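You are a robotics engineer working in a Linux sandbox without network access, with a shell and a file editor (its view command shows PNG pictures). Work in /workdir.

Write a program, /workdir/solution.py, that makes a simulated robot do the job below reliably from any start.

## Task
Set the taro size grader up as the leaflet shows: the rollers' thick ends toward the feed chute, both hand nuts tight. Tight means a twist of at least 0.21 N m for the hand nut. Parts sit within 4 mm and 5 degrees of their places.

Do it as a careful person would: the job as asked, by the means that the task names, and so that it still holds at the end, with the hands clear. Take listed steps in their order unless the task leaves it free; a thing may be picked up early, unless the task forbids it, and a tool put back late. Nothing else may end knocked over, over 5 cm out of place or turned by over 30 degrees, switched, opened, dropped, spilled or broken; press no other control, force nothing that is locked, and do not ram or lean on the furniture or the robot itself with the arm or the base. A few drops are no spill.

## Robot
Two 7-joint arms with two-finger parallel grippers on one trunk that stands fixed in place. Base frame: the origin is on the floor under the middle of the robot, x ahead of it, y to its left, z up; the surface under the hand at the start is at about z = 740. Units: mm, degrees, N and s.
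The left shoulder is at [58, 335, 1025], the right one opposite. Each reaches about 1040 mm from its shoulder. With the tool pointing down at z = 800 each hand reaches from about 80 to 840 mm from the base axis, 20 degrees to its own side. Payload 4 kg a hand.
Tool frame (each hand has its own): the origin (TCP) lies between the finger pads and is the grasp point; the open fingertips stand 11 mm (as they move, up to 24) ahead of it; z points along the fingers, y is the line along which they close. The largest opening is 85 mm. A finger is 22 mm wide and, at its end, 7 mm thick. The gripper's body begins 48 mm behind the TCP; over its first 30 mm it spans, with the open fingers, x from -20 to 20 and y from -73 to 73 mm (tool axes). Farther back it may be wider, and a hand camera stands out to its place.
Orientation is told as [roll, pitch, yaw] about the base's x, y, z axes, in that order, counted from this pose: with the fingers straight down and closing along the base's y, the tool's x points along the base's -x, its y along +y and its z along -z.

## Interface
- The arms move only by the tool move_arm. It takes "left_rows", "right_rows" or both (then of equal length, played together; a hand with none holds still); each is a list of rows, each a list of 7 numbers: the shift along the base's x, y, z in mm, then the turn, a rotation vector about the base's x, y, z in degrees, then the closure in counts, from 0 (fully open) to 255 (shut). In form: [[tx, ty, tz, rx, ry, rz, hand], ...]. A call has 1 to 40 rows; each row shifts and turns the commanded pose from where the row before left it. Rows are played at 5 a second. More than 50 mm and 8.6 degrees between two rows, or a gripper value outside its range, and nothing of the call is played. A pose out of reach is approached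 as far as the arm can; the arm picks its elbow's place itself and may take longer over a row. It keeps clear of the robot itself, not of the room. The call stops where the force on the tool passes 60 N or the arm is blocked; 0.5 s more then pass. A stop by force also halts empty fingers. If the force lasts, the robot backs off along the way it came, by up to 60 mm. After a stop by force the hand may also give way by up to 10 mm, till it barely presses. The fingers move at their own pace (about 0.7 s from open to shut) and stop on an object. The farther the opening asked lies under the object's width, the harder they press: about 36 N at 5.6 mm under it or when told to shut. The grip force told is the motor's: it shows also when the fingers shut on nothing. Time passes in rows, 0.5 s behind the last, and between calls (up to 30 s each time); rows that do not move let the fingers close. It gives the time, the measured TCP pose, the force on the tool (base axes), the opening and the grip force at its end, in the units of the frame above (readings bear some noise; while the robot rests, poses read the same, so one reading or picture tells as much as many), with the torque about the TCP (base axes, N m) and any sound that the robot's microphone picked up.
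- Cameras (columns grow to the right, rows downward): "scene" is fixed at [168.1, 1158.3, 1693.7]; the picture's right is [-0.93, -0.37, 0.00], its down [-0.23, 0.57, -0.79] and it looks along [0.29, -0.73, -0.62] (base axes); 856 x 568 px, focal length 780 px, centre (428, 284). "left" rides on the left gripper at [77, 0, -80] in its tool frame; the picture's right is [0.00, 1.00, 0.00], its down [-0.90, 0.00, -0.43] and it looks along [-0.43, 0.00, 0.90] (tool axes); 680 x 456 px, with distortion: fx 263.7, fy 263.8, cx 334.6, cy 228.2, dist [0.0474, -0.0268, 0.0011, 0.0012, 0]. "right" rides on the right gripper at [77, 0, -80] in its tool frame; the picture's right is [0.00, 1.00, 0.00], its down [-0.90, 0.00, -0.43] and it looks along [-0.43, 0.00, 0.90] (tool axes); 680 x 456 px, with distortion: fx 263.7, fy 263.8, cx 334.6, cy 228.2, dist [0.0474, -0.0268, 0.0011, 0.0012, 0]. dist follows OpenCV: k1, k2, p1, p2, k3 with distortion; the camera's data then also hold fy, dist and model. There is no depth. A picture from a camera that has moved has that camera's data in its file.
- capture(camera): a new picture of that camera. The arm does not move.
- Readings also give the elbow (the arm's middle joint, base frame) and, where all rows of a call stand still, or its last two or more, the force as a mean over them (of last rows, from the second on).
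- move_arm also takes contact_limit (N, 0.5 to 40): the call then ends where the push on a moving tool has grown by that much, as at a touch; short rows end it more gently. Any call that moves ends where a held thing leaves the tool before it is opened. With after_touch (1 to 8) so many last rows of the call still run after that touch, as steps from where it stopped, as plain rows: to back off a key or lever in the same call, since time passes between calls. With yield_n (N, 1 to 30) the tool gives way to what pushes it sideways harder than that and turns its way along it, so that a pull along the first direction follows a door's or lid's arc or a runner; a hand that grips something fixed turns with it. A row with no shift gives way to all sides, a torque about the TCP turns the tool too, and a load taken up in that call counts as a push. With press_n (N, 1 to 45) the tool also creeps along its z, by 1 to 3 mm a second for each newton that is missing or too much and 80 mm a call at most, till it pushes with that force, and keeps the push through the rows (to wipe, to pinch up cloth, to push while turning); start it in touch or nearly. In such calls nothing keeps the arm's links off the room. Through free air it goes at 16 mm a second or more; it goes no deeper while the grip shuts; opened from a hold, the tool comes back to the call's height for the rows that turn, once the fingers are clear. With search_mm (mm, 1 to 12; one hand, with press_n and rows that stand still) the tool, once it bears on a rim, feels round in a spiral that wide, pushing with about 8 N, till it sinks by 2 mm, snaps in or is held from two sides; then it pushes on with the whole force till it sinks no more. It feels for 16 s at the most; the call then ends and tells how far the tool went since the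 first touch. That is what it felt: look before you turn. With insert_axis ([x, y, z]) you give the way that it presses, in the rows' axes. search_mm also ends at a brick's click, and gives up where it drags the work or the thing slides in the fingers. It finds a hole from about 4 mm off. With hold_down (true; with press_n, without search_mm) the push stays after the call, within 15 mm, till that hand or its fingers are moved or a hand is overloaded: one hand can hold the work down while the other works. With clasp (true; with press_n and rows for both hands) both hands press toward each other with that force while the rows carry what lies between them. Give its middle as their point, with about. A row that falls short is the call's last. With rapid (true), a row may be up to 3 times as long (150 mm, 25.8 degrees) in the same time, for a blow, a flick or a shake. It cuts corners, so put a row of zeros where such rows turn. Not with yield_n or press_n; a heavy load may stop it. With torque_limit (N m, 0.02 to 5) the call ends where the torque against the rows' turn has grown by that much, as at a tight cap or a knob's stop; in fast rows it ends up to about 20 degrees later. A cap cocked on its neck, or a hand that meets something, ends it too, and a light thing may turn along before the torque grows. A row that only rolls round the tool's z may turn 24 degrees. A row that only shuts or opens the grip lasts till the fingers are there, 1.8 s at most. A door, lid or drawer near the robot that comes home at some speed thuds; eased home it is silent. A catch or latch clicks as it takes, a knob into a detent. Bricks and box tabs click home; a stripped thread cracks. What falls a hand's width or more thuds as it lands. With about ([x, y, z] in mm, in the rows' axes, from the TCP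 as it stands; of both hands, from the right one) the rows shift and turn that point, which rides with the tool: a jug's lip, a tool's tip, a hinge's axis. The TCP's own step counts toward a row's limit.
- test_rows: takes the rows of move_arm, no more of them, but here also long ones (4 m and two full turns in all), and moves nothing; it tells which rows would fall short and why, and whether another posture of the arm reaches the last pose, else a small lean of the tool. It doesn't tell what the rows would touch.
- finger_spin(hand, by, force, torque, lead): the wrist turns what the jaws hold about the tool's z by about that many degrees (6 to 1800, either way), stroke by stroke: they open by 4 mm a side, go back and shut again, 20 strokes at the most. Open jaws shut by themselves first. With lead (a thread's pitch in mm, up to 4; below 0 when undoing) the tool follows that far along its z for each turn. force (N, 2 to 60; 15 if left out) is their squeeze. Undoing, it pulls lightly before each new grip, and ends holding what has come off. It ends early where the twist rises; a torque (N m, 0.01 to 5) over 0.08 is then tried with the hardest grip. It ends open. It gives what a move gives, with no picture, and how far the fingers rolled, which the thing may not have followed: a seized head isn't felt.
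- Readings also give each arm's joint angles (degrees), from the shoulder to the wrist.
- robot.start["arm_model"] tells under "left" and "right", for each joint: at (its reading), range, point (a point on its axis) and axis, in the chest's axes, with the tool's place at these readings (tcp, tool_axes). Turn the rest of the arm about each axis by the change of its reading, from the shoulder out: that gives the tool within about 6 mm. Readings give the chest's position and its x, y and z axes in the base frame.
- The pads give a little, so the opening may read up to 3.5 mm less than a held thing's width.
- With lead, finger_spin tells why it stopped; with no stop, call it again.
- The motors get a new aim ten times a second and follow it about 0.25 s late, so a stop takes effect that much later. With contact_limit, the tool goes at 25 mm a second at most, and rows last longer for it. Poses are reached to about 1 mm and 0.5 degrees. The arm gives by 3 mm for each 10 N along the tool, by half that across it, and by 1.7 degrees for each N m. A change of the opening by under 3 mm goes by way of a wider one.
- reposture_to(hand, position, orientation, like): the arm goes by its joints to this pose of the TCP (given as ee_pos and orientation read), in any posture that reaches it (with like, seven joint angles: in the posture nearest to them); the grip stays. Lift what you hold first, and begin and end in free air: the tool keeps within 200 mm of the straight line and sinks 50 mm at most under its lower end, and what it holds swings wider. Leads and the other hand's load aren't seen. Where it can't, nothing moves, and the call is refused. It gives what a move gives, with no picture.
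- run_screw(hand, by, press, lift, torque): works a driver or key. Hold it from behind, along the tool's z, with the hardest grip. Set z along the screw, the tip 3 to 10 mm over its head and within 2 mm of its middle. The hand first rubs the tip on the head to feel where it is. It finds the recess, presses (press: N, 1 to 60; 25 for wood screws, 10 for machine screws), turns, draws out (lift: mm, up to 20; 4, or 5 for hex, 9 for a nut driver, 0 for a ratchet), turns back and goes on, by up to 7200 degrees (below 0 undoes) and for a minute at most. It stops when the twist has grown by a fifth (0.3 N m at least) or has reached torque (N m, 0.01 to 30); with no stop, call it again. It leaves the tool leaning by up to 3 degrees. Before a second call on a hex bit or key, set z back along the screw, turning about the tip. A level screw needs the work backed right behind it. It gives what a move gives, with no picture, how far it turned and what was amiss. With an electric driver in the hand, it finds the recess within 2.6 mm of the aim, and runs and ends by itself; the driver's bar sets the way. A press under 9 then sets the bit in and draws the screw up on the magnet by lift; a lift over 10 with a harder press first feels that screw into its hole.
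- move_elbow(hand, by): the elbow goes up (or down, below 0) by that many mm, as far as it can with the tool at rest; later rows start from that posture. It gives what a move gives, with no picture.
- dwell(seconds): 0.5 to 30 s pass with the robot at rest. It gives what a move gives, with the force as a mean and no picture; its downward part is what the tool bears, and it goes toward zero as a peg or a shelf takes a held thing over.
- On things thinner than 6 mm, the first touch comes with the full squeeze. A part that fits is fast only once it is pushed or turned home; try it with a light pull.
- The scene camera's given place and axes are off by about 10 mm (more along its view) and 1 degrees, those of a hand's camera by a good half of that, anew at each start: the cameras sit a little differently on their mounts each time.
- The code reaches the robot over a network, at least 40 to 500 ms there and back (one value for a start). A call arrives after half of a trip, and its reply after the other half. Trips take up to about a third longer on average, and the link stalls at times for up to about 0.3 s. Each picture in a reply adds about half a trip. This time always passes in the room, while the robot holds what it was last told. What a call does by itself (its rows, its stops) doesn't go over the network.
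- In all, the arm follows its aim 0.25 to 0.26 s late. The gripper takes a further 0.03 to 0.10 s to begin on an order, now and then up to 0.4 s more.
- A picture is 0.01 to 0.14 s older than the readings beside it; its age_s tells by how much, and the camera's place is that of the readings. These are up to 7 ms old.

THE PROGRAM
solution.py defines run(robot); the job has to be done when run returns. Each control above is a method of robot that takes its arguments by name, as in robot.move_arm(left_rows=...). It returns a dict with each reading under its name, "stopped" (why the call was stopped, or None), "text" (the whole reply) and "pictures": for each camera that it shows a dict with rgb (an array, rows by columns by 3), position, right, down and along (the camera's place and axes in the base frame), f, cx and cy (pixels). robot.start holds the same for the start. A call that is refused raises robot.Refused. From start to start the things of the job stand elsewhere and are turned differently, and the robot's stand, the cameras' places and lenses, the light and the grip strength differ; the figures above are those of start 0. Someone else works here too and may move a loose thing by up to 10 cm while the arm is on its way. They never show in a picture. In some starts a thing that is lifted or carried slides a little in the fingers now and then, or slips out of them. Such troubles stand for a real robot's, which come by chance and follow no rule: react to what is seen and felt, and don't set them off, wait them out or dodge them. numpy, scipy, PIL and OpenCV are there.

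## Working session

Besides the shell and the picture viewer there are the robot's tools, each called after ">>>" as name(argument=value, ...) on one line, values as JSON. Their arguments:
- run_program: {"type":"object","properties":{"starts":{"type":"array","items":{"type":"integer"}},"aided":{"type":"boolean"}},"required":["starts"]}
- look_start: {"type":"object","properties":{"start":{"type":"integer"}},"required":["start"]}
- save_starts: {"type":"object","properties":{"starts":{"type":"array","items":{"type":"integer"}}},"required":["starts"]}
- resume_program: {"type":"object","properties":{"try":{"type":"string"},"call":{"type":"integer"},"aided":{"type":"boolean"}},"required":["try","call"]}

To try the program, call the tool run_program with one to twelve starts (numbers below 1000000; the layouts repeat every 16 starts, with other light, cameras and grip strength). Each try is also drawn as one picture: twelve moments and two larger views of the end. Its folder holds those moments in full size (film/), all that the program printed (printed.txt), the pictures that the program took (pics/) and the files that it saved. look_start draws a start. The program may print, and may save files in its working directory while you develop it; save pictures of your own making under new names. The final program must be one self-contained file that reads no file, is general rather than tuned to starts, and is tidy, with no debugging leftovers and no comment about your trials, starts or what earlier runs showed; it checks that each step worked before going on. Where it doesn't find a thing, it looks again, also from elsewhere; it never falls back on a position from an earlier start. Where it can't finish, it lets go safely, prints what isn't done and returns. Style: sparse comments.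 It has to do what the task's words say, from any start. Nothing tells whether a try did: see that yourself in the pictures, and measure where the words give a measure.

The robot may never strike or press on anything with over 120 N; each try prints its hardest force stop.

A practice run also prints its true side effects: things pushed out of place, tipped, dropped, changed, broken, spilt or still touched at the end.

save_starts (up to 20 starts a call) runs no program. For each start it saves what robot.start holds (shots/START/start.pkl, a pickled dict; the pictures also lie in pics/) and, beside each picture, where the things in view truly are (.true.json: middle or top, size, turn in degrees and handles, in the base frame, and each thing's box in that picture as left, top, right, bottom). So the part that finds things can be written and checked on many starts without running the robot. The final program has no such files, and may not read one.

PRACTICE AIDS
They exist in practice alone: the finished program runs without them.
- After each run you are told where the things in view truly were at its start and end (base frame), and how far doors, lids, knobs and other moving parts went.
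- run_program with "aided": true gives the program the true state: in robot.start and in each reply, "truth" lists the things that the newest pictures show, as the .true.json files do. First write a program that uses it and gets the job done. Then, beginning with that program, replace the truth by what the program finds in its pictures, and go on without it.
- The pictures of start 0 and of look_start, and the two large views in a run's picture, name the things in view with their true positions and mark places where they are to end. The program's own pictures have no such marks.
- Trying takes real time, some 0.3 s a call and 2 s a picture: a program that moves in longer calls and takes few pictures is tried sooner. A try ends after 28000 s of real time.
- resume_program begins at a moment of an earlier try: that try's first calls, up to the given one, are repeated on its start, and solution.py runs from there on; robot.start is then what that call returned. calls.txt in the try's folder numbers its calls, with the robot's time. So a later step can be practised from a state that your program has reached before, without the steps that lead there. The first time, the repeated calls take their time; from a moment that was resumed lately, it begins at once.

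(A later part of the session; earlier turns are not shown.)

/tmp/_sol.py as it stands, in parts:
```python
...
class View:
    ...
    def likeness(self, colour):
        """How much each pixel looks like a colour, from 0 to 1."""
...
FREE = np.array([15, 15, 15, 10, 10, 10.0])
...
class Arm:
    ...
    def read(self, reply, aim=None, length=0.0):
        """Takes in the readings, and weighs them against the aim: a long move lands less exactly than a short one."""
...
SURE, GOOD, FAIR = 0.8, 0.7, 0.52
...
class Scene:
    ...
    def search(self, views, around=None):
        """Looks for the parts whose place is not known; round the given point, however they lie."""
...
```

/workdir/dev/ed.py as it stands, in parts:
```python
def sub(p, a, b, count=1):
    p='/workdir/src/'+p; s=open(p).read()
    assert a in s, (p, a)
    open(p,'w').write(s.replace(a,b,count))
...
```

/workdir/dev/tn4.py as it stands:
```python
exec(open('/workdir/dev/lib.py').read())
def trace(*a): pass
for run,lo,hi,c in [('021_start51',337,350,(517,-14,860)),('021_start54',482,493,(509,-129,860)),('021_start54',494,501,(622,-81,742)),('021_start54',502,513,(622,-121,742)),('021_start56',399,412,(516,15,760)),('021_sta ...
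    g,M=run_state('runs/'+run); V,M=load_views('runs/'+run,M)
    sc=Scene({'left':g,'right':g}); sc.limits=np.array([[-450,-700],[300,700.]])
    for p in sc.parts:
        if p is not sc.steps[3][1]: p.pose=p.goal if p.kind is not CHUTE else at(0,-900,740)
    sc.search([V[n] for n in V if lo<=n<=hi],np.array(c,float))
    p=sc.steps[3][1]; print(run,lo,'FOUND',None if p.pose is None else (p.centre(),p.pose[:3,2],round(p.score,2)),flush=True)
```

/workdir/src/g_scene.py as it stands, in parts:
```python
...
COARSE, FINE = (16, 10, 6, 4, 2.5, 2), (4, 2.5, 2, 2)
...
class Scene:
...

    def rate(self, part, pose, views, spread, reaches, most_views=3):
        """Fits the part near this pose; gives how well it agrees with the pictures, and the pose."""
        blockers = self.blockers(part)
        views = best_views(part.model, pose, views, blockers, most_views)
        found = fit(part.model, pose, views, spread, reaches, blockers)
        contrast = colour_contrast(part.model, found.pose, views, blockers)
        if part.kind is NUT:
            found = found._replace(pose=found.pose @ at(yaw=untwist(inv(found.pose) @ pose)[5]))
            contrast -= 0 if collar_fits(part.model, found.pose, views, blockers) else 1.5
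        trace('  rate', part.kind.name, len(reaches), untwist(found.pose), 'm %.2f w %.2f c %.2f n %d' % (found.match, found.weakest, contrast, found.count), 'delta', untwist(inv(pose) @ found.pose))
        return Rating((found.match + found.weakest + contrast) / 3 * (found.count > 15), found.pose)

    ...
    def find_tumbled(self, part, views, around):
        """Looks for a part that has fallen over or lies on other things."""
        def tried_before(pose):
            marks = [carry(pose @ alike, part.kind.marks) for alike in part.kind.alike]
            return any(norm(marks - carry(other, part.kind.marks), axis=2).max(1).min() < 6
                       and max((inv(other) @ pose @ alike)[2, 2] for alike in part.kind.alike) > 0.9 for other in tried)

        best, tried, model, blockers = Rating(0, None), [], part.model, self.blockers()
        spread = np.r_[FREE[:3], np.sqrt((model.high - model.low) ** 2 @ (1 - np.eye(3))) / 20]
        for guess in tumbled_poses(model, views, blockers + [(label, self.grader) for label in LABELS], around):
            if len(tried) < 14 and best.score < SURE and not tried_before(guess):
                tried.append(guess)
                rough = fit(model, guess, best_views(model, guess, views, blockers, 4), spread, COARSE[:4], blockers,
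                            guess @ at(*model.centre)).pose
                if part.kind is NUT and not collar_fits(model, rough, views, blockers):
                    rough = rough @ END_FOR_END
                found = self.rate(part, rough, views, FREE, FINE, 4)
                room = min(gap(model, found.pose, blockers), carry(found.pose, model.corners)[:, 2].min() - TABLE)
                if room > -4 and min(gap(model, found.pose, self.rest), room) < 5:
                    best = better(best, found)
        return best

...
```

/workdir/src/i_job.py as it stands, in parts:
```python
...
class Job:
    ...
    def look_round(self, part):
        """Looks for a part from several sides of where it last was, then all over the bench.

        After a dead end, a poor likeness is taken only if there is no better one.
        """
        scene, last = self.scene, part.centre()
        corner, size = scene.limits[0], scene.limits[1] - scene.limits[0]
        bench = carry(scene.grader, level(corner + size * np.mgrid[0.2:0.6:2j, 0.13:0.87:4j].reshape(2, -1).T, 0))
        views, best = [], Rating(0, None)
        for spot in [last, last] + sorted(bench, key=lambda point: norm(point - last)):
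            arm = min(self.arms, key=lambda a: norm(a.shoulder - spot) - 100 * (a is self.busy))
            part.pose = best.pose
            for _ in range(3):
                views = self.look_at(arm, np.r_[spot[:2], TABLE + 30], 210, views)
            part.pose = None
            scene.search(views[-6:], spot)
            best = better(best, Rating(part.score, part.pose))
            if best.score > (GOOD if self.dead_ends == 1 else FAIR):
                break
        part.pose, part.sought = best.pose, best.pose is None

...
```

```bash
cd /workdir && cat src/e_arm.py src/h_plan.py
```

```text
# ---------------------------------------------------------------- the arms

DOWN = turn(Y, 180)
UPPER_ARM, FOREARM, WRIST = 421.0, 314.5, 309.5
LONGEST_SPAN, SHORTEST_SPAN = 718.0, 265.0
HAND_SPACE = Model([box(-80, 120, -100, 100, -WRIST - 70, 35, drawn=False)])
FOREARM_SPACE = Model([box(-80, 80, -80, 80, -70, FOREARM + 70, drawn=False)])
SHOULDER_SPACE = Model([Prism(circle(120, sides=12), -290, UPPER_ARM + 70, drawn=False)])
FELL_SHORT = "the arm fell short"


def pointing(position, yaw, lean=(0.0, 0.0)):
    """A tool pose: fingers down, turned by yaw, then leant by a level rotation vector."""
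    return twist(np.r_[position, lean, 0]) @ at(yaw=yaw) @ DOWN


def yaw_and_lean(T):
    lean = unit(np.cross(-Z, T[:3, 2])) * angle_between(-Z, T[:3, 2])
    return heading((turn(lean, -1) @ T @ DOWN)[:3, 0]), lean[:2]


def glide(start, end, extra_yaw=0.0, step=45.0, turn_step=7.5):
    """Poses from after start up to end, along a straight line."""
    (yaw0, lean0), (yaw1, lean1) = yaw_and_lean(start), yaw_and_lean(end)
    shift, swing = end[:3, 3] - start[:3, 3], wrap(yaw1 - yaw0) + extra_yaw
    count = int(max(norm(shift) / step, np.hypot(swing, norm(lean1 - lean0)) / turn_step)) + 1
    return [pointing(start[:3, 3] + s * shift, yaw0 + s * swing, lean0 + s * (lean1 - lean0))
            for s in np.arange(1, count + 1) / count]


def closure_for(opening):
    return float(np.interp(opening, [0, 7.8, 18.5, 35.2, 52.4, 68.4, 85.3], [255, 230, 200, 150, 100, 50, 0]))


Posture = namedtuple("Posture", "elbow wrist span bend slack roll")


class Arm:
    def __init__(self, robot, hand):
        self.robot, self.hand, self.neighbour, self.unreached = robot, hand, [], []
        self.side = 1 if hand == "left" else -1
        start = robot.start
        self.shoulder = np.add(start["chest position"], start["arm_model"][hand]["point"][1])
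        self.parking = pointing((350, self.side * 400, 1000), 180)
        self.mount, self.bias, self.closure, self.doubt = np.zeros(7), np.zeros(3), 0.0, 0.0
        self.read(start)
        self.view(start)

    def read(self, reply, aim=None, length=0.0):
        """Takes in the readings, and weighs them against the aim: a long move lands less exactly than a short one."""
        value = lambda name: np.array(reply[f"{self.hand}_{name}"], float)
        self.pose = at(*value("ee_pos") + self.bias)
        self.pose[:3, :3] = Rotation.from_euler("xyz", value("orientation"), degrees=True).as_matrix() @ DOWN[:3, :3]
        self.opening, self.force, self.elbow = float(value("grip_width")), value("ft_force"), value("elbow")
        joints = value("joint angles")
        self.roll = 180 - self.side * joints[6]
        self.flipped = joints[5] < 0 or joints[1] < 8 and abs(joints[0]) > 70
        miss = None if aim is None else untwist(inv(self.pose) @ aim)
        if miss is None or norm(miss) > 4 + 0.03 * length:
            self.aim, self.doubt = self.pose, 0.6
        elif length > 0:
            scatter, self.doubt = (0.35 + 0.012 * length) ** 2, self.doubt + 0.03 + (0.001 * length) ** 2
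            kept = scatter / (scatter + self.doubt)
            self.aim, self.doubt = self.pose @ twist(miss * kept), self.doubt * kept
        return reply

    def view(self, reply):
        view = View(reply["pictures"][self.hand], self.mount, self.opening)
        correction = view.tool[:3, 3] - self.pose[:3, 3]
        self.bias, self.pose, self.aim = self.bias + correction, view.tool, moved(self.aim, correction)
        return view

    def look(self):
        return self.view(self.robot.capture(camera=self.hand))

    def posture(self, T):
        """The arm with its elbow up.

        Slack is how much farther out the tool can lean before the wrist flips; roll is 0 in the last joint's gap.
        """
        wrist = T[:3, 3] - WRIST * T[:3, 2]
        span, line = norm(wrist - self.shoulder), unit(wrist - self.shoulder)
        along = (UPPER_ARM ** 2 - FOREARM ** 2 + span ** 2) / (2 * span)
        elbow = self.shoulder + along * line + unit(Z - line * line[2]) * np.sqrt(max(UPPER_ARM ** 2 - along ** 2, 0))
        back = unit(elbow - wrist) @ T[:3, :3]
        upright = np.array([-Z, unit(line * (1, 1, 0))])
        slack = heading(upright @ (wrist - elbow)) - heading(upright @ T[:3, 2])
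        return Posture(elbow, wrist, span, np.degrees(np.arccos(-back[2])), slack, heading(back) % 360)

    def strain(self, T, lift=0.0):
        """How awkward a pose is, and the way up from it; infinite where it is out of reach."""
        low, high, lean = self.posture(T), self.posture(moved(T, (0, 0, lift))), angle_between(T[:3, 2], -Z)
        span, roll = max(low.span, high.span), max(abs(low.roll - 180), abs(high.roll - 180))
        across = -self.side * T[1, 3]
        if (span > LONGEST_SPAN or low.span < SHORTEST_SPAN or high.bend > 108 or low.slack < 10
                or roll > 152 or lean > 55 or across > 280):
            return np.inf
        excesses = lean / 25, (span - 680) / 25, (roll - 110) / 30, (across - 120) / 100, (22 - low.slack) / 10
        return sum(max(excess, 0) ** 2 for excess in excesses)

    def misgivings(self, T):
        """An extra cost for poses like those that the arm has failed to get to."""
        wrist = carry(T, -WRIST * Z)
        failures = sum(norm(wrist - carry(other, -WRIST * Z)) < 70 for other in self.unreached)
        return 10 * failures if failures < 2 else np.inf

    def within_reach(self, T):
        """The pose, leant out or in as far as it takes to reach it."""
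        for _ in range(50):
            posture = self.posture(T)
            lean = int(posture.span > LONGEST_SPAN + 2) - int(posture.slack < 8)
            if not lean:
                break
            T = spun(T, unit(np.cross(T[:3, 3] - self.shoulder, Z)), lean)
        return T

    def rolls(self, poses):
        return np.unwrap([self.roll] + [self.posture(T).roll for T in poses], period=360)[1:]

    def sweep(self, start, end):
        """A glide that turns the way the last joint allows."""
        return glide(start, end, -360 * (self.rolls(glide(start, end))[-1] // 360))

    def play(self, poses, opening=None, rest=2, **options):
        """Moves through the poses. Returns why it was stopped, or None."""
        if opening is not None:
            self.closure = closure_for(opening)
        poses = [self.aim] + [T for a, b in zip([self.aim, *poses], poses) for T in glide(a, b, 0, 49, 8.4)]
        poses += poses[-1:] * rest
        for k in range(0, len(poses) - 1, 40):
            stretch, rows = poses[k:k + 41], []
            for a, b in zip(stretch, stretch[1:]):
                swing = Rotation.from_matrix(b[:3, :3] @ a[:3, :3].T).as_rotvec(degrees=True)
                rows.append(np.r_[b[:3, 3] - a[:3, 3], swing, self.closure].round(3).tolist())
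            reply = self.robot.move_arm(**{f"{self.hand}_rows": rows}, **options)
            length = norm(np.array(rows)[:, :6], axis=1).sum()
            self.read(reply, None if reply["stopped"] or "press_n" in options else stretch[-1], length)
            if reply["stopped"]:
                return reply["stopped"]
            if "out of reach" in reply["text"] and norm(untwist(inv(self.pose) @ stretch[-1])) > 6 + 0.02 * length:
                return FELL_SHORT
        return None

    def feel(self, goal, step=5.0, limit=6.0):
        """Goes straight to the goal, slowly, and stops at a touch."""
        return self.play(glide(self.aim, goal, step=step, turn_step=1.5), contact_limit=limit)

    def settle(self, goal, tolerance, reach=30.0):
        """Nudges the hand until all within this reach of it is over its place."""
        for _ in range(8):
            miss = untwist(self.pose @ inv(goal) @ at(*goal[:3, 3])) - np.r_[goal[:3, 3], 0, 0, 0]
            if norm(miss[:2]) + reach * np.radians(abs(miss[5])) < tolerance and norm(miss[2:5]) < 1.5:
                break
            stopped = self.play([moved(goal, (0, 0, 0.2 * (norm(self.aim - goal) < 0.15)))], contact_limit=6)
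            if stopped:
                return stopped
        return None

    def press(self, force, height, **options):
        """Creeps straight down with a light push, until it meets something or is well below this height."""
        while self.pose[2, 3] > height - 2.5:
            before = self.pose[2, 3]
            rows = int(np.clip(4 + 3.6 * (before - height + 1) / force, 6, 40))
            stopped = self.play([], rest=rows, press_n=force, insert_axis=[0, 0, -1], **options)
            if stopped or before - self.pose[2, 3] < 0.17 * force * (rows - 3):
                return stopped
        return None

    def holds(self, width):
        return abs(self.opening - width) < min(4, 0.6 * width)

    def unwind(self):
        """Goes to the parking place by its joints, into the usual posture."""
        for position in ([500, self.side * 350, 1060], self.parking[:3, 3].tolist()):
            self.read(self.robot.reposture_to(hand=self.hand, position=position, orientation=[0, 0, 180],
                                              like=[0, 10, 0, 100, 0, 70, 0]))

    def body(self):
        """The arm at its parking place, as obstacles for the other one."""
        elbow, wrist, *_ = self.posture(self.parking)
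        swing = Rotation.align_vectors([elbow - wrist], [Z])[0].as_rotvec(degrees=True)
        return [(HAND_SPACE, self.parking), (FOREARM_SPACE, twist(np.r_[wrist, swing])),
                (SHOULDER_SPACE, at(*self.shoulder))]

    def raise_elbow(self):
        for _ in range(3):
            before, top = self.elbow, self.posture(self.pose).elbow
            if norm(before - top) < 55:
                return
            self.read(self.robot.move_elbow(hand=self.hand, by=200), self.aim, 400)
            if norm(self.elbow - before) < 10:
                return

    def travel(self, poses, opening=None, most_turn=90):
        """Plays a long path in stretches, since the elbow swings aside as the hand turns."""
        while poses:
            rolls = self.rolls(poses)
            count = max(2, (np.cumsum(abs(np.diff(rolls, prepend=rolls[0]))) <= most_turn).sum())
            count = len(poses) if len(poses) - count < 2 else count
            stretch, poses = poses[:count], poses[count:]
            stopped = self.play(stretch, opening, rest=0 if poses else 2)
            if stopped:
                return stopped
            self.raise_elbow()
        return None


# ---------------------------------------------------------------- planning

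Move = namedtuple("Move", "arm grasp source target")
ABOVE_LOOSE_THINGS = TABLE + 64
OPEN_AIR, WIDE_BERTH = 12.0, 18.0


def cheapest(options, extra):
    """The option with the least cost, of (cost, option) pairs whose extra cost is dear to work out."""
    best = (np.inf, None)
    for cost, option in sorted(options, key=lambda pair: pair[0]):
        if cost >= best[0]:
            break
        best = min(best, (cost + extra(option), option), key=lambda pair: pair[0])
    return best


def points_down(pose, grasp, least=0.55):
    return pose[2, :3] @ grasp.tool[:3, 2] < -least


def onward_grasps(kind, k):
    """Grasps, one for each direction, that take a part from its k-th stand to a better one."""
    found, stand = {}, kind.stands[k]
    for grasp in sorted(kind.grasps + kind.rescues, key=lambda g: g.cost):
        direction, hand = tuple(grasp.tool[:3, :3].round(2).flat), hand_model(grasp.opening)
        if (direction not in found and points_down(stand, grasp, 0.68)
                and any(points_down(other, grasp, 0.68) for other in kind.stands[:k])
                and carry(stand @ grasp.taking, hand.corners)[:, 2].min() > 1
                and gap(hand, grasp.taking, [(kind.model, SAME)], 2) >= 2):
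            found[direction] = grasp
    return found.values()


def let_go_opening(grasp):
    return round(grasp.width + 7)


class Hand:
    """A gripper, with the load (model, pose in the tool's frame) that it may hold, among obstacles."""

    def __init__(self, arm, obstacles, *openings, load=None):
        self.arm, self.obstacles, self.load = arm, obstacles + arm.neighbour, load
        self.bodies = [(hand_model(width), SAME) for width in set(map(round, openings))] + ([load] if load else [])

    def bottom(self, T):
        return min(carry(T @ grip, model.corners)[:, 2].min() for model, grip in self.bodies)

    def room(self, T, enough=OPEN_AIR):
        posture = self.arm.posture(T)
        links = np.vstack([along_line(posture.elbow, posture.wrist, 30), along_line(posture.wrist, T[:3, 3], 30)[:3]])
        for model, pose in self.obstacles:
            enough = min(enough, model.clearance(carry(inv(pose), links), 120) - 55)
        for model, grip in self.bodies:
            enough = gap(model, T @ grip, self.obstacles, enough)
        return enough

    def in_the_open(self, T):
        return self.bottom(T) > ABOVE_LOOSE_THINGS and self.room(T) >= OPEN_AIR

    def way_out(self, T, direction, least=30):
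        """The first pose on a straight line from T that is in the open; nearer than least if there is no other."""
        for distance in dict.fromkeys([*range(least, 240, 10), *range(30, 240, 10)]):
            out = self.arm.within_reach(moved(T, direction * distance))
            if self.in_the_open(out):
                return out
        return None

    def crowding(self, T, out, least):
        """What it costs to go from T to out; infinite with less room than least."""
        room = OPEN_AIR
        for pose in [T] + glide(T, out, step=16)[:-1]:
            room = self.room(pose, room)
            if room < least:
                return np.inf
        return ((OPEN_AIR - room) / 6) ** 2

    def route(self, goal):
        """A path that clears everything, and carries a load no higher than it must."""
        usual = [(0, 100, 200)] if self.load else [(0,), (100,), (200,)]
        for berth, bows in itertools.product((WIDE_BERTH, OPEN_AIR), usual + [(300, -80)]):
            options = list(filter(None, (self.path(goal, bow, berth) for bow in bows)))
            if options:
                return min(options, key=lambda path: sum(self.bottom(T) - TABLE - 30 for T in path))
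        self.arm.unreached.append(goal)
        raise Setback("no clear way for the hand")

    def path(self, goal, bow, berth):
        """A glide that swings toward the robot by bow and rises over what is in the way."""
        arm, start = self.arm, self.arm.aim
        ends = [(self.room(T, berth), T[:3, 3]) for T in (start, goal)]
        line = [start] + arm.sweep(start, goal)
        share = np.linspace(0, 1, len(line))
        line = [moved(T, -X * bow * np.sin(np.pi * s)) for T, s in zip(line, share)]
        line = [start] + [T for a, b in zip(line, line[1:]) for T in glide(a, b, step=30)]

        def raised(T, z):
            return arm.within_reach(moved(T, (0, 0, z - T[2, 3])))

        def clear(T, spare=1):
            margin = min(berth, *(room + norm(T[:3, 3] - end) / 6 for room, end in ends)) - spare
            return arm.posture(T).span > SHORTEST_SPAN - 10 and self.room(T, berth) >= margin

        heights = []
        for k, T in enumerate(line):
            z = T[2, 3] + ABOVE_LOOSE_THINGS - self.bottom(T)
            heights.append(z if self.load and 0 < k < len(line) - 1 else max(z, T[2, 3]))
        heights = np.array(heights)
        while heights.max() < TABLE + 460:
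            profile = np.minimum(np.maximum.accumulate(heights), np.maximum.accumulate(heights[::-1])[::-1])
            steps = np.cumsum([0] + [norm((a - b)[:2, 3]) + 4 for a, b in zip(line, line[1:])])
            profile = (profile - 1.5 * abs(steps[:, None] - steps)).max(1)
            poses = [raised(T, z) for T, z in zip(line, profile)]
            blocked = [k for k, T in enumerate(poses)
                       if not clear(T) or not clear(glide(poses[max(k - 1, 0)], T, step=16)[0])]
            if not blocked:
                path = [T for a, b in zip([start] + poses, poses + [goal]) for T in glide(a, b, step=36)]
                return path if all(clear(T, 4) for T in path) else None
            for k in blocked:
                heights[k] = profile[k] + 15
                while heights[k] < TABLE + 460 and not clear(raised(line[k], heights[k])):
                    heights[k] += 15
                heights[max(k - 1, 0)] = max(heights[max(k - 1, 0)], heights[k] - 20)
        return None


def viewpoint(arm, scene, centre, distance, earlier):
    """A pose from which the hand's camera sees a point, and from another side than in the earlier views."""
    hand, options = Hand(arm, scene.obstacles(), 85), []
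    sides = [unit(view.pose()[:3, 3] - centre) for view in earlier]
    for yaw, tilt, extra in itertools.product(range(0, 360, 30), (25, 10, -10), (0, 50)):
        T = arm.within_reach(pointing(centre, yaw) @ turn(Y, -tilt) @ at(-25, 0, -distance - extra))
        eye = (T @ CAMERA_MOUNT)[:3, 3]
        apart = min((angle_between(eye - centre, side) for side in sides), default=45)
        cost = arm.strain(T) / 2 + abs(arm.posture(T).roll - arm.roll) / 120 + extra / 60 + max(45 - apart, 0) / 8
        options.append((cost, (T, eye)))

    def hindrance(option):
        T, eye = option
        if not hand.in_the_open(T):
            return np.inf
        return 5 * hidden(scene.sights, centre[None] + 8 * Z, eye)[0] + arm.misgivings(T)

    best = cheapest(options, hindrance)[1]
    return best and best[0]


class Planner:
    """Chooses arm and grasp for one part, and a place to change them if no single one will do."""

    def __init__(self, scene, arms, part, obstacles=None):
        self.scene, self.arms, self.part = scene, arms, part
        self.obstacles = scene.obstacles(part) if obstacles is None else obstacles
        self.known = {}

    @cached_property
    def up(self):
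        return self.scene.way_up(self.part)

    def crowding(self, arm, grasp, pose, taking, lift=Z):
        opening, tool = (grasp.opening, pose @ grasp.taking) if taking else (let_go_opening(grasp), pose @ grasp.tool)
        key = (arm.hand, opening, taking, (tool.round(1) + 0.0).tobytes())
            self.known[key] = np.inf
            empty = Hand(arm, self.obstacles + [(self.part.model, pose)] * taking, opening)
            shut = Hand(arm, self.obstacles, grasp.width)
            loaded = Hand(arm, self.obstacles, grasp.width, load=(self.part.model, inv(grasp.tool)))
            least = self.part.finger_room - 0.5 * (not taking)
            if min(empty.bottom(tool), shut.bottom(tool)) > TABLE + 0.8 and empty.room(tool) >= least:
                back, up = empty.way_out(tool, -tool[:3, 2]), loaded.way_out(tool, lift)
                if back is not None and up is not None and arm.strain(up) < np.inf:
                    self.known[key] = (empty.crowding(tool, back, least)
                                       + shut.crowding(moved(tool, 4 * lift), up, 1) / 4
                                       + (angle_between(up[:3, 2], tool[:3, 2]) / 2) ** 2
                                       + arm.misgivings(back if taking else up))

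    def can_put(self, arm, grasp, target):
        tool = target @ grasp.tool
        hand = Hand(arm, self.obstacles, grasp.width)
        return (hand.room(tool) > -2 and hand.bottom(tool) > TABLE - 2
                and angle_between(arm.within_reach(tool)[:3, 2], tool[:3, 2]) < 2.5)

    def sources(self, arm, grasp):
        """The ways in which the arm can reach the part with this grasp."""
        poses = [self.part.pose @ alike for alike in self.part.kind.alike]
        options = [(arm.strain(pose @ grasp.taking, 50), pose) for pose in poses if points_down(pose, grasp)]
        return [(cost + self.part.reluctance(arm, grasp), pose) for cost, pose in options if cost < np.inf]

    def seatings(self):
        upright = [g for g in self.part.kind.grasps if self.part.kind is not NUT or g.tool[2, 2] < -0.999]
        options = [(grasp.cost + arm.strain(self.part.goal @ grasp.tool, 30), Move(arm, grasp, None, self.part.goal))
                   for arm in self.arms for grasp in upright]
        return [option for option in options if option[0] < np.inf]

    def direct(self):
        options = [(cost + more, move._replace(source=pose)) for cost, move in self.seatings()
                   for more, pose in self.sources(move.arm, move.grasp)]

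        def extra(move):
            cost = self.crowding(move.arm, move.grasp, move.target, False)
            return cost if cost == np.inf else cost + self.crowding(move.arm, move.grasp, move.source, True, self.up)

        return cheapest(options, extra)

    def best_few(self, options, taking, count):
        found = []
        for cost, move in sorted(options, key=lambda pair: pair[0]):
            if len(found) >= count and cost > found[count - 1][0]:
                break
            pose = move.source if taking else move.target
            tool = pose @ move.grasp.taking
            if not any(move.arm is other.arm and norm(tool - same) < 0.01 for _, other, same in found):
                cost += self.crowding(move.arm, move.grasp, pose, taking, self.up if taking else Z)
                if cost < np.inf:
                    found = sorted(found + [(cost, move, tool)], key=lambda entry: entry[0])
        return [entry[:2] for entry in found[:count]]

    def takings(self, count=5, stand=None):
        """The best ways to take the part; with a stand, those from which it can be set down so."""
        kind = self.part.kind
        grasps = [grasp for grasp in kind.grasps + kind.rescues if stand is None or points_down(stand, grasp, 0.68)]
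        return [pair for arm in self.arms for pair in self.best_few(
            [(grasp.cost + cost, Move(arm, grasp, pose, None)) for grasp in grasps
             for cost, pose in self.sources(arm, grasp)], True, count)]

    def puttings(self, count=5):
        """The best ways to hold the part in its seat."""
        return self.best_few(self.seatings(), False, count)

    def hindrances(self, movable):
        """The fewest of the movable parts that have to go before this one can be taken and seated."""
        def among(obstacles):
            return Planner(self.scene, self.arms, self.part, obstacles)

        alone = {other: among([(other.model, other.pose)]) for other in movable if other is not self.part}
        bare = among([o for o in self.obstacles if not any(o[1] is other.pose for other in alone)])
        found = []
        for taking, moves in ((True, bare.takings()), (False, bare.puttings())):
            found += min(([other for other, planner in alone.items() if np.inf == planner.crowding(
                m.arm, m.grasp, m.source if taking else m.target, taking, self.up if taking else Z)] for _, m in moves),
                key=len, default=[])
        return found + self.scene.in_seat_of(self.part)

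    def free_places(self):
        """Bare spots on the bench in front of the robot, the handiest first."""
        scene, model = self.scene, self.part.model
        spots = level(np.mgrid[280:640:35, -420:460:35].reshape(2, -1).T, TABLE)
        local = carry(inv(scene.grader), spots)[:, :2]
        border = model.radius + 30
        spots = spots[((local > scene.limits[0] + border) & (local < scene.limits[1] - border)).all(1)]
        detour = norm(spots - self.part.pose[:3, 3], axis=1) + 1.5 * norm(spots - self.part.goal[:3, 3], axis=1)
        room = min(model.high[:2] - model.low[:2]) / 2 + 30
        return [(cost / 400, spot) for cost, spot in sorted(zip(detour, spots.tolist()))
                if min(m.clearance(carry(inv(T), np.array([spot]) + 8 * Z), room) for m, T in self.obstacles) >= room]

    def place_between(self, firsts, lasts, rest):
        """The best of the first moves to a bare spot from which one of the last grasps can take the part."""
        def strained(moves, pose):
            options = [(cost + m.arm.strain(pose @ m.grasp.tool, 50), m._replace(target=pose))
                       for cost, m in moves if points_down(pose, m.grasp)]
            return min(options, key=lambda pair: pair[0], default=(np.inf if moves else 0.0, None))

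        def extra(moves):
            first, last = moves
            if gap(self.part.model, first.target, self.obstacles, 30) < 30:
                return np.inf
            return (self.crowding(first.arm, first.grasp, first.target, False)
                    + (self.crowding(last.arm, last.grasp, last.target, True) if last else 0))

        best, tried = (np.inf, None), 0
        spins = self.part.kind.alike[::1 + len(self.part.kind.alike) // 9]
        for cost, spot in self.free_places():
            options = []
            for pose in (at(*spot, yaw) @ rest for yaw in range(0, 360, 30)):
                first = strained(firsts, pose)
                last = min((strained(lasts, pose @ alike) for alike in spins), key=lambda pair: pair[0])
                options.append((cost + first[0] + last[0], (first[1], last[1])))
            found = cheapest([option for option in options if option[0] < best[0]], extra)
            if found[0] < best[0]:
                best = (found[0], found[1][0])
            tried += 1 if best[1] else 0.1
            if tried > 12:
                break
        return best

    def staged(self):
        """A move to a bare spot, upright if it can be, and else part of the way there."""
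        kind = self.part.kind
        upright = max((self.part.pose @ alike)[2, 2] for alike in kind.alike) > 0.8
        for k, stand in enumerate(kind.stands[:1 if upright else None]):
            firsts = self.takings(stand=stand)
            if firsts:
                lasts = [(g.cost, Move(arm, g, None, None)) for g in onward_grasps(kind, k) for arm in self.arms]
                move = self.place_between(firsts, lasts if k else self.puttings(8), stand)[1]
                if move:
                    return move
        return None

    def put_aside(self, arm, grasp):
        """A bare spot for a part that is held."""
        for stand in self.part.kind.stands:
            move = self.place_between([(0, Move(arm, grasp, None, None))], [], stand)[1]
            if move:
                return move.target
        raise Setback("there is nowhere to put it")
```

```bash
cd /workdir && python3 - <<'E'
exec(open('/workdir/dev/ed.py').read())
sub('g_scene.py',"def rate(self, part, pose, views, spread, reaches, most_views=3):","def rate(self, part, pose, views, spread, reaches, most_views=3, fewest_edges=15):")
sub('g_scene.py',"(found.count > 15), found.pose)","(found.count > fewest_edges), found.pose)")
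sub('g_scene.py',"self.rate(part, rough, views, FREE, FINE, 4)","self.rate(part, rough, views, FREE, FINE, 4, 70)")
E
cat dev/tn5.py; time OMP_NUM_THREADS=1 python3 dev/tn4.py
```

```text
exec(open('/workdir/dev/lib.py').read())
for run,lo,hi,c in [('021_start54',502,513,(622,-121,742))]:
    g,M=run_state('runs/'+run); V,M=load_views('runs/'+run,M)
    sc=Scene({'left':g,'right':g}); sc.limits=np.array([[-450,-700],[300,700.]])
    for p in sc.parts:
        if p is not sc.steps[3][1]: p.pose=p.goal if p.kind is not CHUTE else at(0,-900,740)
    vs=[V[n] for n in V if lo<=n<=hi]
    sc.search(vs,np.array(c,float))
    p=sc.steps[3][1]; print(run,lo,'FOUND',None if p.pose is None else (p.centre(),p.pose[:3,2],round(p.score,2)),flush=True)
    sheet([overlay(v,[(NUT.model,p.pose)],3,sc.blockers(p),(500,500)) for v in vs],3)
021_start51 337 FOUND (array([587.99, -67.66, 747.88]), array([-0.  , -0.04, -1.  ]), np.float64(0.72))
021_start54 482 FOUND (array([653.7 , -72.49, 791.55]), array([-0.04,  1.  , -0.02]), np.float64(0.56))
021_start54 494 FOUND None
021_start54 502 FOUND (array([738.51, -68.69, 796.04]), array([-0.13, -0.99,  0.03]), np.float64(0.53))
021_start56 399 FOUND (array([516.25,  15.45, 759.42]), array([ 0.4 ,  0.92, -0.  ]), np.float64(0.78))
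021_start57 381 FOUND (array([476.06, 119.39, 753.79]), array([-0.78, -0.63, -0.01]), np.float64(0.89))
real	1m20.900s
user	1m26.104s
sys	0m1.974s
```

```bash
cd /workdir && for d in runs/019_* runs/020_* runs/021_*; do python3 - "$d" <<'E'
import sys,re
d=sys.argv[1]
try: L=open(d+'/trace.txt').read().split('\n')
except: sys.exit()
on=False
for l in L:
    if 'SETBACK' in l: on=True; best={}; why=l.split('SETBACK')[1][:30]
    elif on and ' rate ' in l:
        m=re.search(r'rate ([a-z ]+) \d .*m ([-\d.]+) w ([-\d.]+) c ([-\d.]+) n (\d+)',l)
        s=(float(m[2])+float(m[3])+float(m[4]))/3
        if s>best.get(m[1],(0,0))[0]: best[m[1]]=(round(s,2),int(m[5]))
    elif on and 'PLAN' in l:
        print(d[5:],why,best); on=False
E
done
```

```text
019_start51  the arm fell short {'red cup': (0.81, 1012), 'orange cup': (0.84, 941), 'yellow cup': (0.7, 936), 'green cup': (0.74, 990), 'roller': (0.83, 1097), 'feed chute': (0.78, 948), 'keeper bar': (0.93, 908), 'hand nut': (0.92, 267)}
019_start51  stopped in row 10 (left hand) {'keeper bar': (0.89, 959)}
019_start51  stopped in row 13 (left hand) {'hand nut': (0.78, 248)}
019_start51  the nut does not tighten {'hand nut': (0.76, 251)}
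019_start51  the nut does not tighten {'hand nut': (0.78, 255)}
019_start51  the nut does not tighten {'hand nut': (0.8, 288)}
019_start51  the nut does not tighten {'hand nut': (0.75, 253)}
019_start51  the nut does not tighten {'hand nut': (0.77, 252)}
019_start51  the nut does not tighten {'hand nut': (0.74, 264)}
019_start51  the nut does not tighten {'hand nut': (0.79, 286)}
019_start51  the nut does not tighten {'hand nut': (0.78, 258)}
019_start51  the nut does not tighten {'hand nut': (0.77, 257)}
019_start51  the nut does not tighten {'hand nut': (0.76, 257)}
019_start51  the nut does not tighten {'hand nut': (0.74, 254)}
019_start51  the nut does not tighten {'hand nut': (0.78, 286)}
019_start51  the nut does not tighten {'hand nut': (0.79, 258)}
019_start51  the nut does not tighten {'hand nut': (0.8, 288)}
019_start53  things are not where they wer {'hand nut': (0.88, 300)}
019_start54  things are not where they wer {'red cup': (0.92, 927)}
019_start54  there is no room for the hand {}
019_start54  there is no room for the hand {}
019_start54  there is no room for the hand {}
019_start54  there is no room for the hand {}
019_start54  there is no room for the hand {}
019_start54  there is no room for the hand {}
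019_start54  there is no room for the hand {}
019_start54  there is no room for the hand {}
019_start54  there is no room for the hand {}
019_start54  there is no room for the hand {}
019_start54  there is no room for the hand {}
019_start54  there is no room for the hand {}
019_start54  there is no room for the hand {}
019_start54  there is no room for the hand {}
019_start54  there is no room for the hand {}
019_start54  there is no room for the hand {}
019_start54  there is no room for the hand {}
019_start54  there is no room for the hand {}
019_start54  there is no room for the hand {}
019_start60  things are not where they wer {'feed chute': (0.86, 1123)}
019_start61  the fingers did not close on  {'hand nut': (0.93, 300)}
019_start63  stopped in row 19 (right hand {'yellow cup': (0.85, 842)}
019_start63  stopped in row 13 (left hand) {'feed chute': (0.85, 1124)}
020_start51  the arm fell short {'red cup': (0.82, 1013), 'orange cup': (0.86, 942), 'yellow cup': (0.74, 939), 'green cup': (0.73, 991), 'roller': (0.84, 1097), 'feed chute': (0.76, 948), 'keeper bar': (0.92, 905), 'hand nut': (0.93, 262)}
020_start51  stopped in row 7 (left hand): {'keeper bar': (0.89, 973)}
020_start51  stopped in row 14 (right hand {'hand nut': (0.87, 302)}
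020_start54  stopped in row 10 (right hand {'yellow cup': (0.89, 927)}
020_start55  it has left the fingers {'keeper bar': (0.87, 973)}
020_start57  things are not where they wer {'yellow cup': (0.84, 993)}
020_start64  stopped in row 10 (left hand) {'feed chute': (0.86, 990)}
020_start64  stopped in row 11 (left hand) {'feed chute': (0.8, 1034)}
020_start67  things are not where they wer {'hand nut': (0.89, 300)}
020_start68  it has left the fingers {'keeper bar': (0.9, 850)}
020_start69  stopped in row 9 (left hand): {'keeper bar': (0.93, 959)}
021_start51  the arm fell short {'red cup': (0.82, 1010), 'orange cup': (0.86, 937), 'yellow cup': (0.8, 936), 'green cup': (0.72, 989), 'roller': (0.84, 1145), 'feed chute': (0.77, 948), 'keeper bar': (0.93, 903), 'hand nut': (0.92, 269)}
021_start51  things are not where they wer {'hand nut': (0.9, 298)}
021_start51  let fall {'hand nut': (0.54, 155)}
021_start51  let fall {'hand nut': (0.86, 249)}
021_start51  no grasp reaches it {'hand nut': (0.76, 300)}
021_start54  stopped in row 9 (right hand) {'red cup': (0.89, 1021)}
021_start54  stopped in row 11 (left hand) {'keeper bar': (0.93, 959)}
021_start54  let fall {'hand nut': (0.93, 300)}
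021_start55  let fall {'hand nut': (0.79, 262)}
021_start55  let fall {'hand nut': (0.9, 222)}
021_start56  it has left the fingers {'hand nut': (0.95, 300)}
021_start56  let fall {'hand nut': (0.89, 300)}
021_start56  stopped in row 2 (right hand) {'hand nut': (0.78, 268)}
021_start57  let fall {'hand nut': (0.9, 302)}
021_start57  let fall {'hand nut': (0.9, 177)}
021_start65  let fall {'hand nut': (0.83, 157)}
021_start65  let fall {'hand nut': (0.78, 202)}
```

```bash
cd /workdir && python3 - <<'E'
exec(open('/workdir/dev/ed.py').read())
sub('i_job.py','''        """Looks for a part from several sides of where it last was, then all over the bench.

        After a dead end, a poor likeness is taken only if there is no better one.
        """
''','''        """Looks for a part from several sides of where it last was, then all over the bench for a good likeness."""
''')
sub('i_job.py',"if best.score > (GOOD if self.dead_ends == 1 else FAIR):","if best.score > GOOD:")
E
dev/build.sh dev/rec.py dev/run1.py; cat dev/tre.py; time OMP_NUM_THREADS=1 timeout 550 python3 dev/tre.py runs/020_start56 | tail -5
```

```text
2114 solution.py
import sys,time
exec(open('/workdir/dev/lib.py').read())
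FIRST_STEP=0
def fmt(T): return ''
def trace(*a):
    if a[0] in('PLAN','SETBACK','VERIFY'): print(R.n,*a,flush=True)
R=FakeRobot(sys.argv[1])
t=time.time()
try: print(Job(R).work())
except Exception as e:
    import traceback; traceback.print_exc()
print(R.n,len(R.log),time.time()-t)
388 VERIFY hand nut 0.89 1.0
398 PLAN feed chute left seat  ->  23
422 VERIFY feed chute 0.73 0.9
[]
438 439 181.99631810188293
real	3m5.582s
user	3m4.662s
sys	0m1.700s
```

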